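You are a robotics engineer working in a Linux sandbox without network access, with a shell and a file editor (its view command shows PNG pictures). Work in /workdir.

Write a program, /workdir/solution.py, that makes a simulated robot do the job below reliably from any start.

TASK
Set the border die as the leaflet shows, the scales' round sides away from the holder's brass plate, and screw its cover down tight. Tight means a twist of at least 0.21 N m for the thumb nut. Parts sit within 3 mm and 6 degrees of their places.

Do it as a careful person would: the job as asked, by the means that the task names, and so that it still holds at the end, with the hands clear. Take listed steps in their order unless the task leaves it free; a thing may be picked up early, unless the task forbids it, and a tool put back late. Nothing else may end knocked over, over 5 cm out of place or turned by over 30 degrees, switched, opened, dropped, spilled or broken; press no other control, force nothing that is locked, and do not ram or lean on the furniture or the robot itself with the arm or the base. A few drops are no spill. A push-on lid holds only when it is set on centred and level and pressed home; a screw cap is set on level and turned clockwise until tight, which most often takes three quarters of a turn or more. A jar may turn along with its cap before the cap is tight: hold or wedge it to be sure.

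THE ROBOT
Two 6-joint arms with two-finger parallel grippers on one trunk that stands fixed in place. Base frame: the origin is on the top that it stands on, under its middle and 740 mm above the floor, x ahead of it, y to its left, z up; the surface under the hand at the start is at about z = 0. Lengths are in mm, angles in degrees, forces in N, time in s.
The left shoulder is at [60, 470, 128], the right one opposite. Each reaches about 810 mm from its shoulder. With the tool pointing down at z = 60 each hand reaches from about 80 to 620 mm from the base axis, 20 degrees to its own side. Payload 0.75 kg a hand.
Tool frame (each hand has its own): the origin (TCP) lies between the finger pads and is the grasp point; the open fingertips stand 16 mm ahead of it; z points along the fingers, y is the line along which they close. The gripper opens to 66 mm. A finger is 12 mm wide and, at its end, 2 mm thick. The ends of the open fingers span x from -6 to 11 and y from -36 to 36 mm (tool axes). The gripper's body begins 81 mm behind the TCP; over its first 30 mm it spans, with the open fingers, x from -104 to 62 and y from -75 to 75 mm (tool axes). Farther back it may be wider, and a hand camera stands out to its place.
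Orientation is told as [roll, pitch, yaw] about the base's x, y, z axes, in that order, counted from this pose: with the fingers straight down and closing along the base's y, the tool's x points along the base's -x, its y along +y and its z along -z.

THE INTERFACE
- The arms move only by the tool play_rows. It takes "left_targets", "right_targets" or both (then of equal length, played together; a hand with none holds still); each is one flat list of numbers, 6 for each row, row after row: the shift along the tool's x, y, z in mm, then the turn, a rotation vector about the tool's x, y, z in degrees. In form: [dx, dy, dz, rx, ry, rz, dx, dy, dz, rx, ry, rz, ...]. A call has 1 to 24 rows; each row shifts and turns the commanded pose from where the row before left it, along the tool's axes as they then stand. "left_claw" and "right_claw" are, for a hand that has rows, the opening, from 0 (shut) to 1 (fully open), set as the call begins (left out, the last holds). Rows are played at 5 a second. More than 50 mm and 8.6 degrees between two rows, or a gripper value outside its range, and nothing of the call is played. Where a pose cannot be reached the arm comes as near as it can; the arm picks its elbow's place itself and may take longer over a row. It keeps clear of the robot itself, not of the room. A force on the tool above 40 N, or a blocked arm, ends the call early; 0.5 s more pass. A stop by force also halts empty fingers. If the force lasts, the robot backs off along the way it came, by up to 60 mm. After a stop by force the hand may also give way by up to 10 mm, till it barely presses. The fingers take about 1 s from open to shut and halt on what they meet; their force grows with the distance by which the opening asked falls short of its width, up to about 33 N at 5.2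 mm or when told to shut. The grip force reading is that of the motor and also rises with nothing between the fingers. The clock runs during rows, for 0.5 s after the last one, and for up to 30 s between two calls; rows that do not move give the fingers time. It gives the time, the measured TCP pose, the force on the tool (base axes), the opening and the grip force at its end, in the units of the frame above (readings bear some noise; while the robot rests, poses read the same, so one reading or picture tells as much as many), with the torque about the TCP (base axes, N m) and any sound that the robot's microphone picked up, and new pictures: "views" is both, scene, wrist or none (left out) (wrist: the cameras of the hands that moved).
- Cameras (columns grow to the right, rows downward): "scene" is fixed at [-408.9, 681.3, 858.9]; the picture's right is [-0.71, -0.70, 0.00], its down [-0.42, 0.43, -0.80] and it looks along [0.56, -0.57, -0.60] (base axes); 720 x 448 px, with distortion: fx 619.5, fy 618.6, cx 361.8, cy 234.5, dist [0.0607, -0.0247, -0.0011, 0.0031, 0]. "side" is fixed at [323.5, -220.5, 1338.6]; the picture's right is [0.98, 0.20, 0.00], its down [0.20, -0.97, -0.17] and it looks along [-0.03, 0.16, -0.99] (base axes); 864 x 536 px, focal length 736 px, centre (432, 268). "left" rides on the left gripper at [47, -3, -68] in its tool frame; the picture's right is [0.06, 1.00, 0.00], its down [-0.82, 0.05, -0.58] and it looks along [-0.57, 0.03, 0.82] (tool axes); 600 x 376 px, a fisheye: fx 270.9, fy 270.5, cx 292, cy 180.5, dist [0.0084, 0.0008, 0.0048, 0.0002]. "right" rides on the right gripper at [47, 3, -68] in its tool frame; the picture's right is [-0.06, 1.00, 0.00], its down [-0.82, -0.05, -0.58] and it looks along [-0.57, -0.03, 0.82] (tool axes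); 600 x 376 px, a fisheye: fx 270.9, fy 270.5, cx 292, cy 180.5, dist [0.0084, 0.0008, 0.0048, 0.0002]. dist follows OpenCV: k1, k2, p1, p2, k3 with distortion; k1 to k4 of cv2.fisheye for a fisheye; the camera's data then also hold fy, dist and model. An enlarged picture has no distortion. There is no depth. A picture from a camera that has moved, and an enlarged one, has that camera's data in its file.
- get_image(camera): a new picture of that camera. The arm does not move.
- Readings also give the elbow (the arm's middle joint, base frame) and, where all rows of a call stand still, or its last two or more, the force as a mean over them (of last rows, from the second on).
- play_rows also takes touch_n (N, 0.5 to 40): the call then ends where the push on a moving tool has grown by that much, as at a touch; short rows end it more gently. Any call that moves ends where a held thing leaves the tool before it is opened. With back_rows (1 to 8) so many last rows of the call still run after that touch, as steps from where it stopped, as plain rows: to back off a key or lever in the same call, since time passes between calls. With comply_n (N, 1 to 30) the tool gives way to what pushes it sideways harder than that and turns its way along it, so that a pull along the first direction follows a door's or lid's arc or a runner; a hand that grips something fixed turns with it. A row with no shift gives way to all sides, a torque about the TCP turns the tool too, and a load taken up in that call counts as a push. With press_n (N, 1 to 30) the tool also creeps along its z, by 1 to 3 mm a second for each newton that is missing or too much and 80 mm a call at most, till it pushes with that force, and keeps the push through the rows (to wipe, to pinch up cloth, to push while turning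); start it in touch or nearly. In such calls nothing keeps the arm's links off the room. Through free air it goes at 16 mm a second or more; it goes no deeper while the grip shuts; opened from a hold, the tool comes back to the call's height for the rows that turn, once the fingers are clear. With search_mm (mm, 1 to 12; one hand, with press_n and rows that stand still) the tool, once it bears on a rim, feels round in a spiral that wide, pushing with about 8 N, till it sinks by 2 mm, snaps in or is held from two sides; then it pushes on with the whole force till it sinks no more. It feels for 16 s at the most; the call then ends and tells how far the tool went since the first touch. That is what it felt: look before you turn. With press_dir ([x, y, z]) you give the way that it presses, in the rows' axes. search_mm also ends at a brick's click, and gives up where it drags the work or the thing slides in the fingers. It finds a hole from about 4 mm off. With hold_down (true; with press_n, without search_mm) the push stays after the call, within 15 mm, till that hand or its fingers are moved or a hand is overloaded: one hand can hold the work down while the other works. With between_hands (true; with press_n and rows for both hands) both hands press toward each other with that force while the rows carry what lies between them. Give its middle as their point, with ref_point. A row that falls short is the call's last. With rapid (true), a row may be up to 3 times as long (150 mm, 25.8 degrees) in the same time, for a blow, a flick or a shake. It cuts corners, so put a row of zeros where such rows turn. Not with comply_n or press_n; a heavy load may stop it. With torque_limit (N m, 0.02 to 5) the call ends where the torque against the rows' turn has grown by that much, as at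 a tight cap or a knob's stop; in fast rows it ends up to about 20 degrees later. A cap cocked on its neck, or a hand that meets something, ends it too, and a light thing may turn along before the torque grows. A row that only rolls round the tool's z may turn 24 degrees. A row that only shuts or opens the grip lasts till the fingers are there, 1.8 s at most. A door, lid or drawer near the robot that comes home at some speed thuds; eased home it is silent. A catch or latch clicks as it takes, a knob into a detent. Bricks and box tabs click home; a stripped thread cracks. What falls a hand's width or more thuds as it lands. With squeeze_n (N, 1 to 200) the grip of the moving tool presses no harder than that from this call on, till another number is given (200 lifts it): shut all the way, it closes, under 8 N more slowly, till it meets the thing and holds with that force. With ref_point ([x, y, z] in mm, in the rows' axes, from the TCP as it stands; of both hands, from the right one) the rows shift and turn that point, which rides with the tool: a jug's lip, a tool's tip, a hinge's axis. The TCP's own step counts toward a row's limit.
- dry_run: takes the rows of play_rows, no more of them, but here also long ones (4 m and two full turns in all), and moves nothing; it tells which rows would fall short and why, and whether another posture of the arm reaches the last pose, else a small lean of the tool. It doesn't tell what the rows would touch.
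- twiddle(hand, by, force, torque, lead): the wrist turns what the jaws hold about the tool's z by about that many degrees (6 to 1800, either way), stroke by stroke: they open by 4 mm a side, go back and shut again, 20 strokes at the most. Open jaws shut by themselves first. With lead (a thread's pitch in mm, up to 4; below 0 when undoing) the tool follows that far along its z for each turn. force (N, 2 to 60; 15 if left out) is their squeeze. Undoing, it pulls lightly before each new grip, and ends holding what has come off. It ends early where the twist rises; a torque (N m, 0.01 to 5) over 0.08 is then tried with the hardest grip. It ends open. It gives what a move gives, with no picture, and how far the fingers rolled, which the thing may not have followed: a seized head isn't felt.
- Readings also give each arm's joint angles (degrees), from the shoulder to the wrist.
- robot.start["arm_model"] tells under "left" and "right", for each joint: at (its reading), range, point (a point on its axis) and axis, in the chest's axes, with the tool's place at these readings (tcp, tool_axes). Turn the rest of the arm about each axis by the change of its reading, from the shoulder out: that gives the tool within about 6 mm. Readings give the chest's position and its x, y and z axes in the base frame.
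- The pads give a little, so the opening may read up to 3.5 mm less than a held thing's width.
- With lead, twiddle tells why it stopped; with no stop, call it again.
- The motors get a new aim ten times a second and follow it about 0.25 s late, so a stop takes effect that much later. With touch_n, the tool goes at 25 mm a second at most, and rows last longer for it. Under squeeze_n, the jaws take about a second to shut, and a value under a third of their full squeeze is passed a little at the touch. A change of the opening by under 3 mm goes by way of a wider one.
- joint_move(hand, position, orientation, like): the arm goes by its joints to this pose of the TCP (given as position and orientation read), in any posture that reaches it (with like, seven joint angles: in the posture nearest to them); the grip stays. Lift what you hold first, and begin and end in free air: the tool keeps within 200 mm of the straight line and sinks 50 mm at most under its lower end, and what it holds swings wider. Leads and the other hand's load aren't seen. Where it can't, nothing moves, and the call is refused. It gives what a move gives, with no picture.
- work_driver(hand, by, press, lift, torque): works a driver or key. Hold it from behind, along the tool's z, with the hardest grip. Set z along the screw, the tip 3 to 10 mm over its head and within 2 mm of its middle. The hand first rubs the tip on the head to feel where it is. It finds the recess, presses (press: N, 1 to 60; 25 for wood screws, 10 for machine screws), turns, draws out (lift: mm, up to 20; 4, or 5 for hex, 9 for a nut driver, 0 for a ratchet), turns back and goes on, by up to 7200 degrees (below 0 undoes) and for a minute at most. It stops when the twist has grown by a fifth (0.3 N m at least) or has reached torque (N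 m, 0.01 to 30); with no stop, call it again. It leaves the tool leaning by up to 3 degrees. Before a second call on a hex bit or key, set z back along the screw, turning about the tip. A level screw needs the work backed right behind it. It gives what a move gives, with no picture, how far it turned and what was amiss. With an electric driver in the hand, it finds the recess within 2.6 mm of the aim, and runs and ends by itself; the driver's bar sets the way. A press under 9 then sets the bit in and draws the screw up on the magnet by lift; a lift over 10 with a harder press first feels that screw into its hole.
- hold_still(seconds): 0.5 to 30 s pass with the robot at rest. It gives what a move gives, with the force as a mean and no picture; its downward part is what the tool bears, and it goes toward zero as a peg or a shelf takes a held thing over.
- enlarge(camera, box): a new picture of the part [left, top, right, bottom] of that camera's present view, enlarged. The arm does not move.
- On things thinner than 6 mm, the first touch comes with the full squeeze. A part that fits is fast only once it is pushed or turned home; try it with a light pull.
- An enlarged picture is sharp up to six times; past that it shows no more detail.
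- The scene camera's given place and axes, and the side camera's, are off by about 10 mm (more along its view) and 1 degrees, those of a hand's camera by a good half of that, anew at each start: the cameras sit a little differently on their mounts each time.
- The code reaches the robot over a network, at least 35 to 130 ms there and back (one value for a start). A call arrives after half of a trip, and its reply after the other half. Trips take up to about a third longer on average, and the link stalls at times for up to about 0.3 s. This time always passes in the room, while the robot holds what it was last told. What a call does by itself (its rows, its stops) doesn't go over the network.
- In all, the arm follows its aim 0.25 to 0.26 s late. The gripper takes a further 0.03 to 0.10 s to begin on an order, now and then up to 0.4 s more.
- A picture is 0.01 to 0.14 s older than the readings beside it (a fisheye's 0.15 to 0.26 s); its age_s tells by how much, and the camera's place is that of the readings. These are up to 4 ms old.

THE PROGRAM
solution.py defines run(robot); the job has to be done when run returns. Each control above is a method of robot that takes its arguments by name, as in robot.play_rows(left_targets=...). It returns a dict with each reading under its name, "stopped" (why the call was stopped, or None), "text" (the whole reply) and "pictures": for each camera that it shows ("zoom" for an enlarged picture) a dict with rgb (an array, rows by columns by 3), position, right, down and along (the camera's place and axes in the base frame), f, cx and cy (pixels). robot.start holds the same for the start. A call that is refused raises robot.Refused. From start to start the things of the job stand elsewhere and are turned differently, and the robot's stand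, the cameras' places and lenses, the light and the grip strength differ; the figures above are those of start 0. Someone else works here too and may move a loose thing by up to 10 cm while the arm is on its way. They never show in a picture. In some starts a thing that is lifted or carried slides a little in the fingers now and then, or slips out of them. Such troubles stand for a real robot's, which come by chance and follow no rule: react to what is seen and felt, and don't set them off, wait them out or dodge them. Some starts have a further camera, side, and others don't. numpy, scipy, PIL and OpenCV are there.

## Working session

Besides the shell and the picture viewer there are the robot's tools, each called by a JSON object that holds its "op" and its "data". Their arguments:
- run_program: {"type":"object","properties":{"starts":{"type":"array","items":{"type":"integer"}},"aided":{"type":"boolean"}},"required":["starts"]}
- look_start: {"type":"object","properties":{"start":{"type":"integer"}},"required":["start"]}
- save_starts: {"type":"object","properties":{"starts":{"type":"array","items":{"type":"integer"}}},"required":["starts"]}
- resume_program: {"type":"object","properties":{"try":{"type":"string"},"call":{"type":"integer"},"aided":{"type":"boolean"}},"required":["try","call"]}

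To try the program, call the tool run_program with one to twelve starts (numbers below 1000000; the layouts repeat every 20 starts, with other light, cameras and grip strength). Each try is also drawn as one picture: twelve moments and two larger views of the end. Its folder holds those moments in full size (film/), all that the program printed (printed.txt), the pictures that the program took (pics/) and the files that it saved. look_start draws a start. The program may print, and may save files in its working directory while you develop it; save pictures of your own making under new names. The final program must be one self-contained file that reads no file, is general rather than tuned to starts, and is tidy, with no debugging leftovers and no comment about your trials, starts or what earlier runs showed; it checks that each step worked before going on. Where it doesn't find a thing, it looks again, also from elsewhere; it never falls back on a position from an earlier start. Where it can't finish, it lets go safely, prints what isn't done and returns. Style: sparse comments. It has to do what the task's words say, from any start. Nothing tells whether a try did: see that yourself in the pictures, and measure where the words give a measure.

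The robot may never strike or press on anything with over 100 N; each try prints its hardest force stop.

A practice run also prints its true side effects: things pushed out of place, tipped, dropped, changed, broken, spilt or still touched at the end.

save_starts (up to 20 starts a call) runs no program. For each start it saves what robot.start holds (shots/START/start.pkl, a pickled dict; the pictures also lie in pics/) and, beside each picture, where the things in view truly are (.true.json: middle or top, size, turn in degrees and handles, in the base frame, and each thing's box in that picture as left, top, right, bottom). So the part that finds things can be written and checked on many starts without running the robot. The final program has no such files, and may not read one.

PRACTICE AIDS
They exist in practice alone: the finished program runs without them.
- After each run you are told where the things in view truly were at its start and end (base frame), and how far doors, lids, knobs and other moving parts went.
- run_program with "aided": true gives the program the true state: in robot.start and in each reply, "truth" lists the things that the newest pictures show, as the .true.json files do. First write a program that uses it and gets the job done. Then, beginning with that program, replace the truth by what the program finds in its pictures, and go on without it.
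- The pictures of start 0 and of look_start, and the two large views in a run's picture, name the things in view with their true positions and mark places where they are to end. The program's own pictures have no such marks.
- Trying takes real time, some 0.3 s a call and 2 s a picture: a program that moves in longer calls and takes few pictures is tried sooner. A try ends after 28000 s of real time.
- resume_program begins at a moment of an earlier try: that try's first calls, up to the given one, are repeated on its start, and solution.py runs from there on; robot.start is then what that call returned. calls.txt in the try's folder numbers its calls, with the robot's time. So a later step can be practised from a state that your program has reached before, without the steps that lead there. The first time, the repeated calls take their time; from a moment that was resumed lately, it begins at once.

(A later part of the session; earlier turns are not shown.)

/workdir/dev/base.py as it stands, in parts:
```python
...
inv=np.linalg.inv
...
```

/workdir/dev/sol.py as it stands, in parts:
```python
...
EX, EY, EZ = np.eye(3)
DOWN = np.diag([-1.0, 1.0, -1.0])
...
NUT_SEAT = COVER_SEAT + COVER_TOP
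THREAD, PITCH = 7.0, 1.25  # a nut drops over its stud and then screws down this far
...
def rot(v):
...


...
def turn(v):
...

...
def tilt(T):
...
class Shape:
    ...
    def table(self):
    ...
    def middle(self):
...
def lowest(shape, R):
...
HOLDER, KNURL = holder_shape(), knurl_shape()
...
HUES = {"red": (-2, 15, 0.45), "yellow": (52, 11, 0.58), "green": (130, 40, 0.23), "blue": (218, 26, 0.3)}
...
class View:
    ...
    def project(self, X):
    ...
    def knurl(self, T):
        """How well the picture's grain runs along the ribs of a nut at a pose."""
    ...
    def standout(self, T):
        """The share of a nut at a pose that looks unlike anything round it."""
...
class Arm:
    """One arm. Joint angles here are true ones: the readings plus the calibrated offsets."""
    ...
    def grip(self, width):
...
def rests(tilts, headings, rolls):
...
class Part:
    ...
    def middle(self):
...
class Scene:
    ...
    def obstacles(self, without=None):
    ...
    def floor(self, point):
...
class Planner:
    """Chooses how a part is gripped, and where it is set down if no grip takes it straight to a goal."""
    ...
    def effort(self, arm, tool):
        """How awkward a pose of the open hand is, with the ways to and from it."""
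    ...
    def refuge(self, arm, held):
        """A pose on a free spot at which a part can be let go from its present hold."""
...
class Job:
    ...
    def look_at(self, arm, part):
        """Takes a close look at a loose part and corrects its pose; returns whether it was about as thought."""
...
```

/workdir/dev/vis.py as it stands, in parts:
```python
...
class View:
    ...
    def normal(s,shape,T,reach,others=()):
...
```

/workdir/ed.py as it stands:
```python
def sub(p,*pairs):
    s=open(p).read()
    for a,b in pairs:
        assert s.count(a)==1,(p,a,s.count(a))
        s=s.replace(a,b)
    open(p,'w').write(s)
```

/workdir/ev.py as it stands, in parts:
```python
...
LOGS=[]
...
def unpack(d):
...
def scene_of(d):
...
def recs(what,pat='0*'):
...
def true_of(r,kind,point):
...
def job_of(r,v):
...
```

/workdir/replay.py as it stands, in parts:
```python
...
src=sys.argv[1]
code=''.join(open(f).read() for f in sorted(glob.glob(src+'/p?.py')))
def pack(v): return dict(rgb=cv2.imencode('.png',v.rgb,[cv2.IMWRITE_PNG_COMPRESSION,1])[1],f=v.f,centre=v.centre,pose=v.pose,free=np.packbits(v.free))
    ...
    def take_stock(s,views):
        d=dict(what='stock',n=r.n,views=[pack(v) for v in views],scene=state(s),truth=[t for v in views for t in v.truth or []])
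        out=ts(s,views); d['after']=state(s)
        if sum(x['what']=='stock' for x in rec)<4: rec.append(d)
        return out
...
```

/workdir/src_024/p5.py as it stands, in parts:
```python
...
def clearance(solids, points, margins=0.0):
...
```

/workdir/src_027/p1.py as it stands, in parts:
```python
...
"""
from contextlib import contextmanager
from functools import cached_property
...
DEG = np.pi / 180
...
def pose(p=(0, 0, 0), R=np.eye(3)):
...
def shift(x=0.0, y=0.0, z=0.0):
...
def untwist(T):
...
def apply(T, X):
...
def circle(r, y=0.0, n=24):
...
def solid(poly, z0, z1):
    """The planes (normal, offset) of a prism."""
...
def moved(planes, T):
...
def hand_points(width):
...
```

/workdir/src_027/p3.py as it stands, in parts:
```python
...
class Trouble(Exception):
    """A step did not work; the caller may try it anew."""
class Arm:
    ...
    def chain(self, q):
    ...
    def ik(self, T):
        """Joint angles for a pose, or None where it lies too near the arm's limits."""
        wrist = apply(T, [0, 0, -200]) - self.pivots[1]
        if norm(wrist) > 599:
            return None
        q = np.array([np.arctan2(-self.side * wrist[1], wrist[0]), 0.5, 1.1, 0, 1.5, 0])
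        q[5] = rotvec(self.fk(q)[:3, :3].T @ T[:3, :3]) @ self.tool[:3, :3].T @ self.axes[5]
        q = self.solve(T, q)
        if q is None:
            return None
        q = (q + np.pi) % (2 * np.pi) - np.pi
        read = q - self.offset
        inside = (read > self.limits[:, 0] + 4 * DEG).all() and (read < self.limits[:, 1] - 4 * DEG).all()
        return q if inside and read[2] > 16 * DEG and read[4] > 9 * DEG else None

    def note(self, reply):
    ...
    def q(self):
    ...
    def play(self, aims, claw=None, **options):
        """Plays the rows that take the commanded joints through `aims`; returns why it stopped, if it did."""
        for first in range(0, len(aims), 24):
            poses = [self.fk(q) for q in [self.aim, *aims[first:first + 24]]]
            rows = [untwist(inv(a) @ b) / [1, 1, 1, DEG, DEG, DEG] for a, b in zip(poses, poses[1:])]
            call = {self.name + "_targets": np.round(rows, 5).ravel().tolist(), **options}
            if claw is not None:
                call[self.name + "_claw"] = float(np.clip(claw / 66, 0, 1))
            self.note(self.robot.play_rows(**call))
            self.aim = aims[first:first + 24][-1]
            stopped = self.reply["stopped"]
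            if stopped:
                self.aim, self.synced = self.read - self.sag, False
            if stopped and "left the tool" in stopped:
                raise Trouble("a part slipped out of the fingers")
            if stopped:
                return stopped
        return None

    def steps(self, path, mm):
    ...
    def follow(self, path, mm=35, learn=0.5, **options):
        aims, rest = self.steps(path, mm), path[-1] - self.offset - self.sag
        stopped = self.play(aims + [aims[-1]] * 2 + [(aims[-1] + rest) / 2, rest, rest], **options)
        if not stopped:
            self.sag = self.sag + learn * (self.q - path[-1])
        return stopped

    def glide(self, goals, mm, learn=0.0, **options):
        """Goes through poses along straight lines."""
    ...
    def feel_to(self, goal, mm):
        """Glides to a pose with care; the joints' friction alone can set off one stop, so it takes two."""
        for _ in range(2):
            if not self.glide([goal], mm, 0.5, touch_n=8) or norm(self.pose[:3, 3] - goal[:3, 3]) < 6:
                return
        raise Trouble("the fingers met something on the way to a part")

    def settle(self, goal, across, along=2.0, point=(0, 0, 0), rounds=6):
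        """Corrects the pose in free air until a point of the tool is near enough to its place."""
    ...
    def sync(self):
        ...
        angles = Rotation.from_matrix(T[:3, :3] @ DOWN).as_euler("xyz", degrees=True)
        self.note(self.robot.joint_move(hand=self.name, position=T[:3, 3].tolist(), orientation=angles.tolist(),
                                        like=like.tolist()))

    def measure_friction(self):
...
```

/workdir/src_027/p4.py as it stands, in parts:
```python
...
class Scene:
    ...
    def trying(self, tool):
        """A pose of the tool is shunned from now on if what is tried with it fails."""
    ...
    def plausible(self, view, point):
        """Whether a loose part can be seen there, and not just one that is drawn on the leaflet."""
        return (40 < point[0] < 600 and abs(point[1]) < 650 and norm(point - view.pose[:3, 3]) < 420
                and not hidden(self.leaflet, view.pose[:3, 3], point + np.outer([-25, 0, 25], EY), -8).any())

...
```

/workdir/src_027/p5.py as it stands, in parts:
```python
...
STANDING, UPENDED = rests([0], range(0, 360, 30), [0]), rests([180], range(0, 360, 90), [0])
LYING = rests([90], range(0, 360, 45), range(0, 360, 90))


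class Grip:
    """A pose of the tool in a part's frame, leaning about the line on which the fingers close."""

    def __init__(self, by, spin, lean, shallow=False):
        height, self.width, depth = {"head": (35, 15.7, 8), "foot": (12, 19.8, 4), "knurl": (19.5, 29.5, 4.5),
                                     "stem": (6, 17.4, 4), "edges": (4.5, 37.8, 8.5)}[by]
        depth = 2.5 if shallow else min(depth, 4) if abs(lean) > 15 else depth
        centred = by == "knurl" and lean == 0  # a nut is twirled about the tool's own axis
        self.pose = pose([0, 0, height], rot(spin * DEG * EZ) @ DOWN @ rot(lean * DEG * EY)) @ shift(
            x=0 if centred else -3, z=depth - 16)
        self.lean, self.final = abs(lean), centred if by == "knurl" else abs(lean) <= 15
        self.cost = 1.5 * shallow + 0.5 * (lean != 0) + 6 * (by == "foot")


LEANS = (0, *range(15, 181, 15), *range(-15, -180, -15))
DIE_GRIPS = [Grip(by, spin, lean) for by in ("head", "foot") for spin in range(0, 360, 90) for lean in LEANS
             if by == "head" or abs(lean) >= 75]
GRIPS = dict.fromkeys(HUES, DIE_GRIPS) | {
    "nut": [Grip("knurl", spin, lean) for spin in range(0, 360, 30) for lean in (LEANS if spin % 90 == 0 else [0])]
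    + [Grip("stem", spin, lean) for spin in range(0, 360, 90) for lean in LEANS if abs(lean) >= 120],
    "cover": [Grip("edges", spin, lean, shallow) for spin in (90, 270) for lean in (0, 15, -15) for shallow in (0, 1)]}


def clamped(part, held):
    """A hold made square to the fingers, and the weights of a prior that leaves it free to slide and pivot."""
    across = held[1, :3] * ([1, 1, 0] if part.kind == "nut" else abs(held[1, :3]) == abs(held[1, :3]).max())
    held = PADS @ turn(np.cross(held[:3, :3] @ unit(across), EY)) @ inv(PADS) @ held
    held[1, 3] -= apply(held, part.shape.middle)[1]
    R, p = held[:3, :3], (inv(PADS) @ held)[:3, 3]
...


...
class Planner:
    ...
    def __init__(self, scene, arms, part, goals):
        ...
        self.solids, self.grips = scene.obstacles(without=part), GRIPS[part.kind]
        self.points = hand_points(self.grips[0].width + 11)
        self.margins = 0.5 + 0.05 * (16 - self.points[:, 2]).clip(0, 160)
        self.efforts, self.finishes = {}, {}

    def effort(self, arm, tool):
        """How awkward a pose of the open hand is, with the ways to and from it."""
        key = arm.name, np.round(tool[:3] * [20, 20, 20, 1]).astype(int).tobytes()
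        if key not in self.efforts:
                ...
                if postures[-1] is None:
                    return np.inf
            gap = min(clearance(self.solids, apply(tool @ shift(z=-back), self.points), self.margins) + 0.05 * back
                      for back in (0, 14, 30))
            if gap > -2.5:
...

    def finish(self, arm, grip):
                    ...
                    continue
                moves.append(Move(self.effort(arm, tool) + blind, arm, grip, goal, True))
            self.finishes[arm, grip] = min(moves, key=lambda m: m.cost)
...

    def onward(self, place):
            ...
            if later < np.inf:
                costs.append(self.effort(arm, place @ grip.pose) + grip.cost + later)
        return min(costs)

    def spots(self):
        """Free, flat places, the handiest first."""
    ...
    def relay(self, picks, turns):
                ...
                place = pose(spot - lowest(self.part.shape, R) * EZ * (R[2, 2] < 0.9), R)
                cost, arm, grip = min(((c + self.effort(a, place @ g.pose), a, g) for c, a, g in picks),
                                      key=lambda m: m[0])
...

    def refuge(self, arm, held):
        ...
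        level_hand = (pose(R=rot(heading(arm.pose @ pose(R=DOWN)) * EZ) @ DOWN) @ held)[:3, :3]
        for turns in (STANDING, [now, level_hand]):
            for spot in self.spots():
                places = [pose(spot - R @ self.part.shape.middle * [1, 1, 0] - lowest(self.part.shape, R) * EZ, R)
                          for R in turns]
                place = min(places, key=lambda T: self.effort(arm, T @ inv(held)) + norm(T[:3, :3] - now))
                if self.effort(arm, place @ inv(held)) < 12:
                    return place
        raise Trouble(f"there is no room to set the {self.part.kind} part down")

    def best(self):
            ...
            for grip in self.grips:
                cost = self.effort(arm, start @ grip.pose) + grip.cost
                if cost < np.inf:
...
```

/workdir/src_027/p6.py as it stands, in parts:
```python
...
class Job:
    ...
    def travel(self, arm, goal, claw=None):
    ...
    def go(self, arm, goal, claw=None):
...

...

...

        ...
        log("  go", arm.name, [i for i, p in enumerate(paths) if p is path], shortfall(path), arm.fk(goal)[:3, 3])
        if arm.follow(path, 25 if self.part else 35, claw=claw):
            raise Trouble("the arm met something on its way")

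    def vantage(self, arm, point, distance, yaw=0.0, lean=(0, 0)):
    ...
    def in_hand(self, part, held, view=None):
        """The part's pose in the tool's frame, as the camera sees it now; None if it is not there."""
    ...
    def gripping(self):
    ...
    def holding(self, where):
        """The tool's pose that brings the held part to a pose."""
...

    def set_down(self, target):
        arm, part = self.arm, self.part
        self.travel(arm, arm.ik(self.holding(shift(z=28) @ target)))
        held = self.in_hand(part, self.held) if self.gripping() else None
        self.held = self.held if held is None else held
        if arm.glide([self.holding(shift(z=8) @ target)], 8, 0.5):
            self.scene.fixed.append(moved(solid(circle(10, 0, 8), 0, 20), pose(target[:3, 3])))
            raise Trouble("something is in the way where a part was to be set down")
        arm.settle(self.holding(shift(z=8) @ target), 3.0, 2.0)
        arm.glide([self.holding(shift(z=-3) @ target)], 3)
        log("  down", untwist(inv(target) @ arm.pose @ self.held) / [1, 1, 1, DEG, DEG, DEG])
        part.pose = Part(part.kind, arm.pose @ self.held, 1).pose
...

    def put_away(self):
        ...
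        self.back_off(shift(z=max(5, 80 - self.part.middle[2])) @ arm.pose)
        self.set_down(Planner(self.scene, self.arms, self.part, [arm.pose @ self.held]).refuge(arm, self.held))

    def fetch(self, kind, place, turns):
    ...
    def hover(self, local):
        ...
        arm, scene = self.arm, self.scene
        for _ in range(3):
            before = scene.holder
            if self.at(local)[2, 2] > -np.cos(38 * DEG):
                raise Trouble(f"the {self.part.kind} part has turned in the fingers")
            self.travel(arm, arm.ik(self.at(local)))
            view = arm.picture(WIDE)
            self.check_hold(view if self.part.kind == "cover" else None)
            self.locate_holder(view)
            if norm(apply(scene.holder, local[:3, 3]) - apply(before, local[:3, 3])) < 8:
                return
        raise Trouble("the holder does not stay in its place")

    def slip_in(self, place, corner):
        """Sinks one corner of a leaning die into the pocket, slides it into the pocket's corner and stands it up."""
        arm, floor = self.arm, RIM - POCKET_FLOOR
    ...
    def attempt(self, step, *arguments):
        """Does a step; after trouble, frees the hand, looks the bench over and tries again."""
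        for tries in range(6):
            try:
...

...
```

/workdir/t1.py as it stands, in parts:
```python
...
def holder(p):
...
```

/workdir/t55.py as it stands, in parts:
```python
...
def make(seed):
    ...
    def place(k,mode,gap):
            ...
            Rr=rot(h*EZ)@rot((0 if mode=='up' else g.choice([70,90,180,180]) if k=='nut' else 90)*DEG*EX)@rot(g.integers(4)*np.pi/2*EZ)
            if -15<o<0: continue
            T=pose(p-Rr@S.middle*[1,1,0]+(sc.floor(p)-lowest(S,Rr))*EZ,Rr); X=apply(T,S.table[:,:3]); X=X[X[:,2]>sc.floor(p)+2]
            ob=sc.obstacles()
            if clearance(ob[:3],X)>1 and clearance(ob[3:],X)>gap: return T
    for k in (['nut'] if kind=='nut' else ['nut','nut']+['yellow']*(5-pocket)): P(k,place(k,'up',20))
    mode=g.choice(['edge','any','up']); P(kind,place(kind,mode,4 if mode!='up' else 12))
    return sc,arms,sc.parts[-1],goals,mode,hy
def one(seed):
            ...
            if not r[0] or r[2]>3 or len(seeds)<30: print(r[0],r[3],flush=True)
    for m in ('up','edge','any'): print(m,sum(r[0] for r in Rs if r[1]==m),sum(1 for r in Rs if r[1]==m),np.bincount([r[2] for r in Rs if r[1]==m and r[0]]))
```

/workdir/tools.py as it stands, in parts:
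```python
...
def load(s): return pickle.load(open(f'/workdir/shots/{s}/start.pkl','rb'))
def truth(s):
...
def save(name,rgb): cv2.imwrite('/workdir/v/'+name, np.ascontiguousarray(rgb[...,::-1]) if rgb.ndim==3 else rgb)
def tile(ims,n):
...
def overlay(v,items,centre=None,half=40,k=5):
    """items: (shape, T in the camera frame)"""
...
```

```bash
cd /workdir; sed -i "s|glob.glob(src+'/p?.py')))|glob.glob(src+'/p?.py'))+glob.glob(src+'/x.py'))|; s|if sum(x\['what'\]=='stock' for x in rec)<4: rec.append(d)|if len(views)<=8 and sum(x['what']=='stock' for x in rec)<11: rec.append(d)|" replay.py
(nohup python3 replay.py src_027 027_start100 027_start109 027_start114 027_start103 > /tmp/repa.txt 2>&1 &); (nohup python3 replay.py src_027 027_start101 027_start111 027_start118 027_start106 > /tmp/repb.txt 2>&1 &)
python3 - <<'E'
from tools import *
from numpy.linalg import norm
out=[]
for s in range(20):
    try: T=truth(s)
    except Exception as e: print(s,e); continue
    for t in T:
        if 'die' in t['name'].split()[-1] or 'nut' in t['name']:
            c=np.array(t['centre']); out.append((min(norm(c[:2]-[60,y]) for y in(470,-470)).round(),s,t['name'],c))
for o in sorted(out,key=lambda o:o[0])[:8]: print(o)
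print(len(out))
E
python3 - <<'E'
from ed import sub
sub('src/p3.py',('''        return q if inside and read[2] > 16 * DEG and read[4] > 9 * DEG else None
''','''        return q if inside and read[2] > 16 * DEG and read[4] > 9 * DEG and not self.cramped(read) else None

    def cramped(self, q):
        """Whether the hand comes too near the upper arm or its base."""
        if q[2] < 125 * DEG:
            return False
        tool, _, (_, shoulder, elbow, *_) = self.chain(q)
        body = np.r_[np.linspace(shoulder, elbow, 10), np.linspace(shoulder, shoulder * [1, 1, 0], 5)]
        return norm(apply(tool, hand_points(50))[:, None] - body, axis=2).min() < 112
'''),
('''        """Plays the rows that take the commanded joints through `aims`; returns why it stopped, if it did."""''',
'''        """Plays the rows that take the commanded joints through `aims`; returns whether a set limit ended them."""'''),
('''            stopped = self.reply["stopped"]
            if stopped:
                self.aim, self.synced = self.read - self.sag, False
            if stopped and "left the tool" in stopped:
                raise Trouble("a part slipped out of the fingers")
            if stopped:
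                return stopped
        return None
''','''            if self.reply["stopped"] or "out of reach" in self.reply["text"]:
                self.aim, self.synced = self.read - self.sag, False
                if "left the tool" in self.reply["text"]:
                    raise Trouble("a part slipped out of the fingers")
                if not (options and self.reply["stopped"]):
                    raise Trouble("the arm was held up on its way")
                return True
        return False
'''),
('''            self.sag = self.sag + learn * (self.q - path[-1])
''','''            self.sag = np.clip(self.sag + learn * (self.q - path[-1]), -2 * DEG, 2 * DEG)
'''),
('''        """Glides to a pose with care; the joints' friction alone can set off one stop, so it takes two."""
        for _ in range(2):
            if not self.glide([goal], mm, 0.5, touch_n=8) or norm(self.pose[:3, 3] - goal[:3, 3]) < 6:
                return
''','''        """Glides to a pose with care. The joints' friction can set off a stop too, but then the hand gets on."""
        for k in range(4):
            before = self.pose[:3, 3]
            if not self.glide([goal], mm, 0.5, touch_n=8) or norm(self.pose[:3, 3] - goal[:3, 3]) < 6:
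                return
            if k and norm(self.pose[:3, 3] - before) < 3:
                break
'''),
('''        self.note(self.robot.joint_move(hand=self.name, position=T[:3, 3].tolist(), orientation=angles.tolist(),
                                        like=like.tolist()))
''','''        with suppress(self.robot.Refused):
            self.note(self.robot.joint_move(hand=self.name, position=T[:3, 3].tolist(), orientation=angles.tolist(),
                                            like=like.tolist()))
'''))
sub('src/p1.py',('import contextmanager','import contextmanager, suppress'))
sub('src/p6.py',('''        if arm.follow(path, 25 if self.part else 35, claw=claw):
            raise Trouble("the arm met something on its way")
''','''        arm.follow(path, 25 if self.part else 35, claw=claw)
'''),
('''        self.travel(arm, arm.ik(self.holding(shift(z=28) @ target)))
        held = self.in_hand(part, self.held) if self.gripping() else None
        self.held = self.held if held is None else held
        if arm.glide([self.holding(shift(z=8) @ target)], 8, 0.5):
            self.scene.fixed.append(moved(solid(circle(10, 0, 8), 0, 20), pose(target[:3, 3])))
            raise Trouble("something is in the way where a part was to be set down")
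        arm.settle(self.holding(shift(z=8) @ target), 3.0, 2.0)
        arm.glide([self.holding(shift(z=-3) @ target)], 3)
''','''        for _ in range(3):
            planner = Planner(self.scene, self.arms, part, [arm.pose @ self.held])
            if target is None or planner.effort(arm, self.holding(target)) == np.inf:
                target = planner.refuge(arm, self.held)
            elif norm(untwist(inv(arm.pose) @ self.holding(shift(z=28) @ target))[:3]) < 20:
                break
            self.travel(arm, arm.ik(self.holding(shift(z=28) @ target)))
            held = self.in_hand(part, self.held) if self.gripping() else None
            self.held = self.held if held is None else held
        with self.scene.trying(self.holding(target)):
            arm.glide([self.holding(shift(z=8) @ target)], 8, 0.5)
            arm.settle(self.holding(shift(z=8) @ target), 3.0, 2.0)
            arm.glide([self.holding(shift(z=-3) @ target)], 3)
'''),
('''    def set_down(self, target):
''','''    def set_down(self, target=None):
        """Sets the held part down at a pose, or on any free spot if its hold does not allow that one."""
'''),
('''        self.set_down(Planner(self.scene, self.arms, self.part, [arm.pose @ self.held]).refuge(arm, self.held))
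''','''        self.set_down()
'''),
('for tries in range(6):','for tries in range(8):'))
sub('src/p4.py',('''        return (40 < point[0] < 600 and abs(point[1]) < 650 and norm(point - view.pose[:3, 3]) < 420
''','''        seen = apply(inv(view.pose), point)
        return (40 < point[0] < 600 and abs(point[1]) < 650 and seen[2] > 40 and norm(seen) < 420
'''))
E
grep -n "scale" src/p4.py src/p6.py | grep "view.f /"
```

```text
(np.float64(202.0), 12, 'red scale die', array([150., 289.,  10.]))
(np.float64(215.0), 2, 'thumb nut', array([ 186., -296.,   14.]))
(np.float64(233.0), 18, 'thumb nut', array([182., 271.,  13.]))
(np.float64(250.0), 10, 'thumb nut', array([168., 244.,  13.]))
(np.float64(259.0), 7, 'thumb nut', array([168., 235.,  13.]))
(np.float64(260.0), 19, 'red scale die', array([229., 273.,  35.]))
(np.float64(268.0), 12, 'yellow diamond die', array([185., 233.,  23.]))
(np.float64(269.0), 13, 'yellow diamond die', array([206., 244.,  35.]))
160
src/p4.py:216:            scale = view.f / apply(inv(view.pose), point)[2]
src/p4.py:266:            R, scale = (view.pose @ guess)[:3, :3], view.f / apply(guess, shape.middle)[2]
src/p4.py:284:            u, scale = view.project(point), view.f / apply(inv(view.pose), point)[2]
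src/p4.py:302:        others, scale = self.occluders(view, part.middle, kind), view.f / apply(T, shape.middle)[2]
src/p4.py:322:                scale = view.f / apply(T, part.shape.middle)[2]
src/p6.py:182:        scale = view.f / apply(inv(arm.mount) @ held, part.shape.middle)[2]
```

```bash
cd /workdir; python3 - <<'E'
from ed import sub
sub('src/p5.py',('''                                     "stem": (6, 17.4, 4), "edges": (4.5, 37.8, 8.5)}[by]''','''                                     "stem": (6, 17.4, 4), "ends": (13, 26, 2.5), "edges": (4.5, 37.8, 8.5)}[by]'''),
('''        self.pose = pose([0, 0, height], rot(spin * DEG * EZ) @ DOWN @ rot(lean * DEG * EY)) @ shift(
            x=0 if centred else -3, z=depth - 16)
        self.lean, self.final = abs(lean), centred if by == "knurl" else abs(lean) <= 15
        self.cost = 1.5 * shallow + 0.5 * (lean != 0) + 6 * (by == "foot")
''','''        R = rot(spin * DEG * (EX if by == "ends" else EZ)) @ DOWN @ rot(lean * DEG * EY)
        self.pose = pose([0, 0, height], R) @ shift(x=0 if centred else -3, z=depth - 16)
        self.lean = 90 if by == "ends" else abs(lean)
        self.final = centred if by == "knurl" else self.lean <= 15
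        self.cost = 1.5 * shallow + 0.5 * (lean != 0) + 6 * (by in ("foot", "ends"))
'''),
('''GRIPS = dict.fromkeys(HUES, DIE_GRIPS) | {
    "nut": [Grip("knurl", spin, lean) for spin in range(0, 360, 30) for lean in (LEANS if spin % 90 == 0 else [0])]
    + [Grip("stem", spin, lean) for spin in range(0, 360, 90) for lean in LEANS if abs(lean) >= 120],
    "cover": [Grip("edges", spin, lean, shallow) for spin in (90, 270) for lean in (0, 15, -15) for shallow in (0, 1)]}
''','''NUT_GRIPS = [Grip("knurl", spin, lean) for spin in range(0, 360, 30) for lean in (LEANS if spin % 90 == 0 else [0])]
NUT_GRIPS += [Grip("stem", spin, lean) for spin in range(0, 360, 90) for lean in LEANS if abs(lean) >= 120]
NUT_GRIPS += [Grip("ends", spin, lean) for spin in (90, 270) for lean in LEANS]
COVER_GRIPS = [Grip("edges", spin, lean, shallow) for spin in (90, 270) for lean in (0, 15, -15) for shallow in (0, 1)]
GRIPS = dict.fromkeys(HUES, DIE_GRIPS) | {"nut": NUT_GRIPS, "cover": COVER_GRIPS}
'''),
('''    across = held[1, :3] * ([1, 1, 0] if part.kind == "nut" else abs(held[1, :3]) == abs(held[1, :3]).max())
''','''    across = held[1, :3]
    across = across * ([1, 1, 0] if part.kind == "nut" and abs(across[2]) < 0.7 else abs(across) == abs(across).max())
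'''),
('''        for turns in (STANDING, [now, level_hand]):
            for spot in self.spots():
                places = [pose(spot - R @ self.part.shape.middle * [1, 1, 0] - lowest(self.part.shape, R) * EZ, R)
                          for R in turns]
                place = min(places, key=lambda T: self.effort(arm, T @ inv(held)) + norm(T[:3, :3] - now))
                if self.effort(arm, place @ inv(held)) < 12:
                    return place
''','''        shape = self.part.shape
        for turns in (STANDING, LYING * (self.part.kind != "cover"), [now, level_hand]):
            for spot in self.spots():
                places = [pose(spot - R @ shape.middle * [1, 1, 0] - lowest(shape, R) * EZ, R) for R in turns]
                places = [T for T in places if self.effort(arm, T @ inv(held)) < 14
                          and clearance(self.solids, apply(shift(z=7) @ T, shape.table[:, :3])) > 5]
                if places:
                    return min(places, key=lambda T: self.effort(arm, T @ inv(held)) + norm(T[:3, :3] - now))
'''))
sub('t55.py',("            if -15<o<0: continue\n","            if -15<o<0: continue\n            if mode=='holder' and not (abs(p[0]-294)<55 and abs(p[1]-hy)<150): continue\n"),
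("            ob=sc.obstacles()\n","            ob=sc.obstacles()\n            if mode=='holder':\n                if .3<clearance([moved(HOLDER.solids[0],sc.holder)],X)<3 and clearance(ob,X)>.3 and T[2,3]<32: return T\n                continue\n"),
("mode=g.choice(['edge','any','up'])","mode=g.choice(['edge','any','up']) if seed<5000 else 'holder'"),("('up','edge','any'): print","('up','edge','any','holder'): print"))
E
./build.sh; timeout 580 python3 t55.py 'range(5000,5060)'; cat /tmp/rep[ab].txt
```

```text
False 5041 red holder [256.   3.] axis [ 0.2 -1. ]  to grip or se 0s
up 0 0 []
edge 0 0 []
any 0 0 []
holder 59 60 [ 0  0 23 36]
```

```bash
cd /workdir; python3 - <<'E'
from ed import sub
sub('src/p5.py',('''        height, self.width, depth = {"head": (35, 15.7, 8), "foot": (12, 19.8, 4), "knurl": (19.5, 29.5, 4.5),
                                     "stem": (6, 17.4, 4), "ends": (13, 26, 2.5), "edges": (4.5, 37.8, 8.5)}[by]
''','''        height, self.width, depth = HOLDS[by]
        lengthwise = by in ("die's ends", "nut's ends")
'''),
('(EX if by == "ends" else EZ)','(EX if lengthwise else EZ)'),('90 if by == "ends" else','90 if lengthwise else'),
('(by in ("foot", "ends"))','(by == "foot") + 9 * lengthwise'),
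('''LYING = rests([90], range(0, 360, 45), range(0, 360, 90))
''','''LYING = rests([90], range(0, 360, 45), range(0, 360, 90))

# Where a part can be held: the height on it, its width there, and how far the fingertips reach past.
HOLDS = {"head": (35, 15.7, 8), "foot": (12, 19.8, 4), "die's ends": (23, 46, 4), "edges": (4.5, 37.8, 8.5),
         "knurl": (19.5, 29.5, 4.5), "stem": (6, 17.4, 4), "nut's ends": (13, 26, 2.5)}
'''),
('''             if by == "head" or abs(lean) >= 75]
''','''             if by == "head" or abs(lean) >= 75]
DIE_GRIPS += [Grip("die's ends", spin, lean) for spin in (90, 270) for lean in LEANS]
'''),('Grip("ends", spin','Grip("nut\'s ends", spin'),
('''        self.points = hand_points(self.grips[0].width + 11)
        self.margins = 0.5 + 0.05 * (16 - self.points[:, 2]).clip(0, 160)
''','''        self.margins = 0.5 + 0.05 * (16 - hand_points(0)[:, 2]).clip(0, 160)
'''),
('''    def effort(self, arm, tool):
        """How awkward a pose of the open hand is, with the ways to and from it."""
        key = arm.name, np.round''','''    def effort(self, arm, tool, width):
        """How awkward a pose of the hand is, opened for a part of some width, with the ways to and from it."""
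        key = arm.name, width, np.round'''),
('''            gap = min(clearance(self.solids, apply(tool @ shift(z=-back), self.points), self.margins) + 0.05 * back
''','''            points = hand_points(width + 11)
            gap = min(clearance(self.solids, apply(tool @ shift(z=-back), points), self.margins) + 0.05 * back
'''),
('self.effort(arm, tool) + blind','self.effort(arm, tool, grip.width) + blind'),
('self.effort(arm, place @ grip.pose) + grip.cost + later','self.effort(arm, place @ grip.pose, grip.width) + grip.cost + later'),
('self.effort(a, place @ g.pose), a, g)','self.effort(a, place @ g.pose, g.width), a, g)'),
('''                places = [T for T in places if self.effort(arm, T @ inv(held)) < 14
                          and clearance(self.solids, apply(shift(z=7) @ T, shape.table[:, :3])) > 5]
                if places:
                    return min(places, key=lambda T: self.effort(arm, T @ inv(held)) + norm(T[:3, :3] - now))
''','''                ways = [(self.effort(arm, T @ inv(held), arm.width) + norm(T[:3, :3] - now), T) for T in places]
                for cost, T in sorted(ways, key=lambda w: w[0]):
                    if cost < 16 and clearance(self.solids, apply(shift(z=7) @ T, shape.table[:, :3])) > 5:
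                        return T
'''),
('self.effort(arm, start @ grip.pose) + grip.cost','self.effort(arm, start @ grip.pose, grip.width) + grip.cost'))
sub('src/p6.py',('planner.effort(arm, self.holding(target)) == np.inf','planner.effort(arm, self.holding(target), arm.width) == np.inf'))
E
./build.sh; grep -n "effort(" src/*.py | wc -l; timeout 580 python3 t55.py '[5041,251,300,409]+list(range(5060,5080))'; cat /tmp/rep[ab].txt
```

```text
7
True 5041 red holder [256.   3.] axis [ 0.2 -1. ] lF/90/45 l/45/15 l/0/1 7s
False 251 blue any [ 262. -332.] axis [-0.7  0.7]  to grip or se 0s
False 300 blue any [464. 212.] axis [-0.6 -0.8]  to grip or se 0s
True 409 nut any [475.  96.] axis [0.2 1. ] lF/90/37 r/45/13 r/0/1 3s
True 5060 nut holder [252. -71.] axis [0.9 0.1] l/90/30 l/45/13 l/0/1 23s
True 5061 red holder [322. 131.] axis [ 0.5 -0.9] lF/105/36 r/45/14 r/0/1 6s
True 5062 nut holder [256. -61.] axis [-0.5  0.9] rF/90/50 r/45/13 r/0/1 5s
True 5063 blue holder [255. 135.] axis [-0.7  0.7] l/90/29 l/45/13 r/0/1 19s
True 5064 blue holder [ 334. -122.] axis [-0.4  0.9] rF/90/36 r/45/14 l/0/1 17s
True 5065 nut holder [335. -66.] axis [-0.1  1. ] rF/90/38 l/45/13 r/0/1 3s
True 5066 red holder [342. -53.] axis [ 0.6 -0.8] r/45/18 r/0/1 4s
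True 5067 nut holder [333. 122.] axis [ 0.3 -0.9] lF/90/38 r/45/13 r/0/1 4s
True 5068 nut holder [333. 122.] axis [1. 0.] l/45/20 l/0/1 3s
True 5069 nut holder [334. 109.] axis [ 0.2 -1. ] lF/90/39 l/45/13 r/0/1 4s
True 5070 red holder [286. 133.] axis [1.  0.3] l/45/23 l/0/1 4s
True 5071 nut holder [251. 123.] axis [0.9 0.4] l/105/38 r/45/13 r/0/1 15s
True 5072 blue holder [249. -89.] axis [ 0.7 -0.7] rF/105/36 r/45/14 r/0/1 16s
True 5073 nut holder [ 255. -109.] axis [ 1. -0.] r/105/31 r/45/14 r/0/1 8s
True 5074 blue holder [258. -23.] axis [ 0.1 -1. ] rF/90/43 r/45/14 r/0/1 6s
True 5075 blue holder [ 271. -132.] axis [0.9 0.3] rF/90/35 r/45/14 r/0/1 14s
True 5076 nut holder [337.  -2.] axis [-0.5  0.9] r/120/34 l/45/14 r/0/1 5s
True 5077 blue holder [343.  -2.] axis [ 0.9 -0.3] r/90/30 r/45/14 r/0/1 15s
True 5078 nut holder [254. 126.] axis [ 0.8 -0.5] l/45/15 l/0/1 3s
True 5079 nut holder [339. -73.] axis [-0.8 -0.5] rF/90/41 r/45/13 r/0/1 5s
up 0 0 []
edge 0 0 []
any 1 3 [0 0 0 1]
holder 21 21 [ 0  0  4 17]
```

```bash
cd /workdir; sleep 560; cat /tmp/rep[ab].txt; ps aux | grep replay | head -3
```

```text
runs/027_start101 641 641 83
agent     9112  0.0  0.0   4320  2656 ?        S    20:32   0:00 grep replay
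```

```bash
cd /workdir; grep -n -E 'TROUBLE|found red|plan red|look red' runs/026_start74/log.txt | cut -c1-130; grep -c . runs/026_start74/log.txt; awk 'length>120' src/p?.py | cut -c1-170
```

```text
76:found red 0.95 [352.55  79.87  36.28] 0.0 152.02
77:found red 0.94 [484.83 264.84   7.48] 90.86 96.25
88:plan red left 1.2 0 True [292.3   95.25  22.44] 0.0
91:  look red 0.99 [ 0.47  0.11 -1.42] 0.0 147.58
92:plan red left 0.0 0 True [292.3   95.25  22.44] 0.0
160:TROUBLE a part slipped out of the fingers
182:found red 0.94 [484.97 264.9    7.43] 90.91 -173.65
287:TROUBLE no way was found to grip or set the red part
309:found red 0.96 [484.96 264.78   7.22] 90.69 96.41
316:TROUBLE no way was found to grip or set the red part
338:found red 0.94 [484.79 264.66   7.57] 90.66 92.68
345:plan red left 52.9 135 False [ 250.   -120.     21.75] 90.0
348:  look red 0.95 [-0.54  0.63  2.94] 90.05 95.5
349:plan red left 51.68 135 False [ 250.   -120.     21.75] 90.0
362:plan red right 13.32 45 False [ 250. -120.   12.] 0.0
366:  look red 0.96 [ 2.11 -0.71 -0.02] 89.56 -136.44
367:plan red right 12.11 45 False [ 250. -120.   12.] 0.0
384:plan red right 1.2 0 True [291.68 -34.19  21.53] 0.0
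387:  look red 0.98 [ 0.46  0.6  -1.46] 0.0 29.06
388:plan red right 0.0 0 True [291.68 -34.19  21.53] 0.0
723
            if norm(error[:2]) < across and abs(error[2]) < along and norm(untwist(inv(goal) @ self.pose)[3:]) < 0.5 * DEG:
                T, quality, weights = view.fit(shape, guess @ turn(flip * EZ), spread(20, 5), (8, 6, 6, 4, 3, 2, 1.5, 1, 1))
            T, quality, _ = view.fit(part.shape, view.slide(part.shape, start, 4, others)[1], spread([0.7, 0.7, 3], 1.5),
        log("SITS", part.kind, quality, untwist(inv(expected) @ T) / [1, 1, 1, DEG, DEG, DEG], view.in_sight(part.shape, T, others))
            self.locate_holder(min(views, key=lambda v: norm(v.project(scene.holder[:3, 3]) - [300, 200])), strict=False)
        log("  look", part.kind, best.quality, best.middle - part.middle, tilt(best.pose) / DEG, heading(best.pose) / DEG)
        log("  held", quality, len(fits), untwist(inv(PADS) @ best @ inv(held) @ PADS) / [1, 1, 1, DEG, DEG, DEG], apply(best, part.shape.middle))
            log("plan", part.kind, move.arm.name, move.cost, move.grip.lean, move.final, move.target[:3, 3], tilt(move.target) / DEG)
            log("  stroke", nut.place[2, 3], arm.pose[:3, 3] - self.around(nut)[:3, 3], arm.reply[arm.name + "_torque"], arm.width)
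                log("  twist", len(twists), twists[-1], np.median(arm.idle), (arm.aim - arm.read)[5] / DEG, self.off_centre(nut), arm.reply[arm.name + "_gripper_force"])
```

```bash
cd /workdir; cat > t62.py <<'E'
from ev import *
class R: start=load(0)
arms=[Arm(R,'left'),Arm(R,'right')]; g=np.random.default_rng(0)
for f in sorted(glob.glob('runs/'+sys.argv[1]+'/rec.pkl')):
    r=[r for r in pickle.load(open(f,'rb')) if r['what']=='stock'][0]; sc=scene_of(r['after'])
    for part in sc.parts:
        if part.kind not in HUES and part.kind!='nut': continue
        goals=[sc.holder@shift(0,-98 if part.middle[1]<0 else 98,NUT_SEAT+THREAD)@turn(t*DEG*EZ) for t in range(0,360,30)] if part.kind=='nut' else [sc.holder@shift(0,0,10)@turn(t*DEG*EZ) for t in ([0] if part.kind=='red' else range(0,360,90))]
        P=part.pose; out=[]
        for k in range(int(sys.argv[2])):
            part.pose=shift(*g.normal(size=3)*[2.5,2.5,1.5]*(k>0))@P; pl=Planner(sc,arms,part,goals)
            bottom=min(apply(part.pose,part.shape.points),key=lambda p:p[2]); st=shift(z=np.clip(sc.floor(bottom)-bottom[2],0,6))@part.pose
            picks=sorted([(pl.effort(a,st@x.pose,x.width)+x.cost,x.width,x.lean) for a in arms for x in pl.grips]); n=sum(p[0]<np.inf for p in picks)
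            out.append('%.0f/%d/%d(%d)'%(*picks[0],n))
            if k==0 and n>12: break
        part.pose=P
        if len(out)>1: print(f[5:16],part.kind,part.middle.round(),round(tilt(P)/DEG),*out,flush=True)
E
timeout 580 python3 t62.py '02[456]_*' 7; cat /tmp/rep[ab].txt
```

```text
024_start40 green [ 463. -207.   16.] 73 1/15/90(10) 1/15/90(10) 1/15/90(10) 6/15/105(10) 5/15/105(10) 1/15/90(12) 1/15/90(10)
024_start41 green [ 462. -139.   16.] 72 1/15/90(6) 1/15/90(5) 1/15/90(7) 1/15/90(6) 2/15/90(10) 1/15/90(13) 1/15/90(7)
024_start51 green [ 468. -239.    8.] 90 6/15/120(11) 5/15/135(12) 6/15/135(12) 4/15/135(12) 7/19/105(7) 1/15/105(14) 5/15/120(12)
025_start54 red [486. 266.   8.] 90 10/46/90(5) 10/46/90(8) 10/46/90(8) 10/46/90(6) 10/46/90(5) 10/46/90(6) 10/46/90(5)
025_start61 green [ 461. -140.   16.] 73 1/15/90(6) 1/15/90(10) 1/15/90(11) 1/15/90(11) 1/15/90(9) 1/15/90(6) 1/15/90(6)
025_start62 nut [ 186. -296.   11.] 70 1/29/75(7) 1/29/75(7) 1/29/75(6) 1/29/75(7) 1/29/75(6) 1/29/75(6) 1/29/75(6)
026_start60 green [ 461. -207.   22.] 90 1/15/105(10) 1/15/105(15) 2/15/105(13) 1/15/105(15) 1/15/105(12) 1/15/105(10) 1/15/105(10)
026_start71 green [ 469. -239.    9.] 90 5/15/135(12) 7/19/105(12) 7/15/120(12) 6/15/135(13) 1/15/105(15) 6/15/135(11) 6/15/135(11)
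026_start74 red [485. 265.   7.] 91 11/46/90(3) 12/46/90(3) 11/46/90(5) 11/46/90(3) 11/46/90(3) 12/46/90(3) 10/46/90(3)
026_start81 green [ 462. -137.   16.] 73 1/15/90(5) 1/15/90(6) 1/15/90(5) 2/15/90(5) 1/15/90(6) 1/15/90(5) 1/15/90(8)
026_start82 nut [ 185. -296.   12.] 70 1/29/75(7) 1/29/75(7) 1/29/75(7) 1/29/75(7) 1/29/75(8) 1/29/75(8) 1/29/75(7)
runs/027_start100 654 654 68
runs/027_start101 641 641 83
runs/027_start111 501 501 78
```

```bash
cd /workdir; cat > t63.py <<'E'
# close looks at nuts: with the present code, against the truth
from ev import *
import multiprocessing as mp
def one(r):
    cv2.setNumThreads(1)
    v=unpack(r['view']); j=job_of(r,v); part=j.scene.parts[r['index']]; part.quality=1; before=part.middle
    t=true_of(r,'nut',before); sol.log=lambda *a: LOGS.append(a); LOGS.clear()
    try: j.look_at(j.arm,part); q=LOGS[-1][2]
    except Trouble: q=0
    d=np.array(t['centre'])-part.middle if t else np.ones(3)*999; real=t and norm(t['centre']-before)<70
    T=inv(v.pose)@part.pose; s=v.f/apply(T,part.shape.middle)[2]
    im=cv2.resize(overlay(v,[(part.shape,T)],v.project(part.middle),int(32*s),2),(220,220),interpolation=cv2.INTER_AREA)
    return r['id'],q,real,t and t['tilt'],tilt(part.pose)/DEG,d,lab(im,'%s %.2f'%(r['id'][2:],q)),v.knurl(T),v.standout(T)
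if __name__=='__main__':
    R=[r for r in recs('look',sys.argv[1]) if r['kind']=='nut' and (len(sys.argv)>2 or r['out'] is None or tilt(r['out'])>.3 or tilt(r['before'])>.3)]
    with mp.Pool(2) as p: O=p.map(one,R,1)
    for o in O:
        bad=bool(o[2])!=(o[1]>0) or o[2] and abs(o[3]-o[4])>12
        if bad or o[1]<.62: print('BAD' if bad else '   ',o[0],'q %.2f'%o[1],o[2],o[3],round(o[4]),o[5].round(),'kn %.2f so %.2f'%o[7:])
    print(len(O),np.percentile([o[1] for o in O if o[2]],[0,5,25,50]))
    save('s.png',tile([o[6] for o in sorted(O,key=lambda o:o[1]-(o[2] and abs(o[3]-o[4])>12))[:24]],6))
E
sleep 420; cat /tmp/rep[ab].txt
```

```text
runs/027_start100 654 654 68
runs/027_start101 641 641 83
runs/027_start111 501 501 78
```

```bash
cd /workdir; timeout 580 python3 t63.py '02[4-7]_*'; cat /tmp/rep[ab].txt
```

```text
    025/53:328 q 0.51 True 68 68 [-4.  3. -1.] kn 0.08 so 0.46
BAD 025/53:356 q 0.61 True 68 0 [-6. 19. -0.] kn -0.24 so 0.44
    026/60:472 q 0.00 False 180 0 [ 73. 211.   0.] kn 0.25 so 0.48
BAD 026/69:308 q 0.00 True 90 0 [69.  8.  2.] kn 0.23 so 0.03
    026/69:330 q 0.00 False 90 72 [122. 121.  14.] kn 0.14 so 0.16
    026/69:422 q 0.00 False 90 72 [122. 120.  11.] kn 0.22 so 0.18
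    026/69:450 q 0.00 False 90 0 [ 74. 339.  14.] kn 0.24 so 0.37
    027/100:452 q 0.00 False 68 71 [ 92. 212.  12.] kn -0.01 so 0.52
BAD 027/100:575 q 0.00 True 90 90 [-8.  1. -3.] kn 0.04 so 0.46
    027/101:359 q 0.61 True 69 68 [-0.  0. -1.] kn 0.17 so 0.36
    027/111:205 q 0.58 True 68 68 [ 0. -0. -0.] kn 0.24 so 0.97
BAD 027/111:468 q 0.65 True 68 87 [ 3. -0.  0.] kn 0.45 so 0.92
35 [0.   0.23 0.67 0.77]
runs/027_start100 654 654 68
runs/027_start101 641 641 83
runs/027_start111 501 501 78
```

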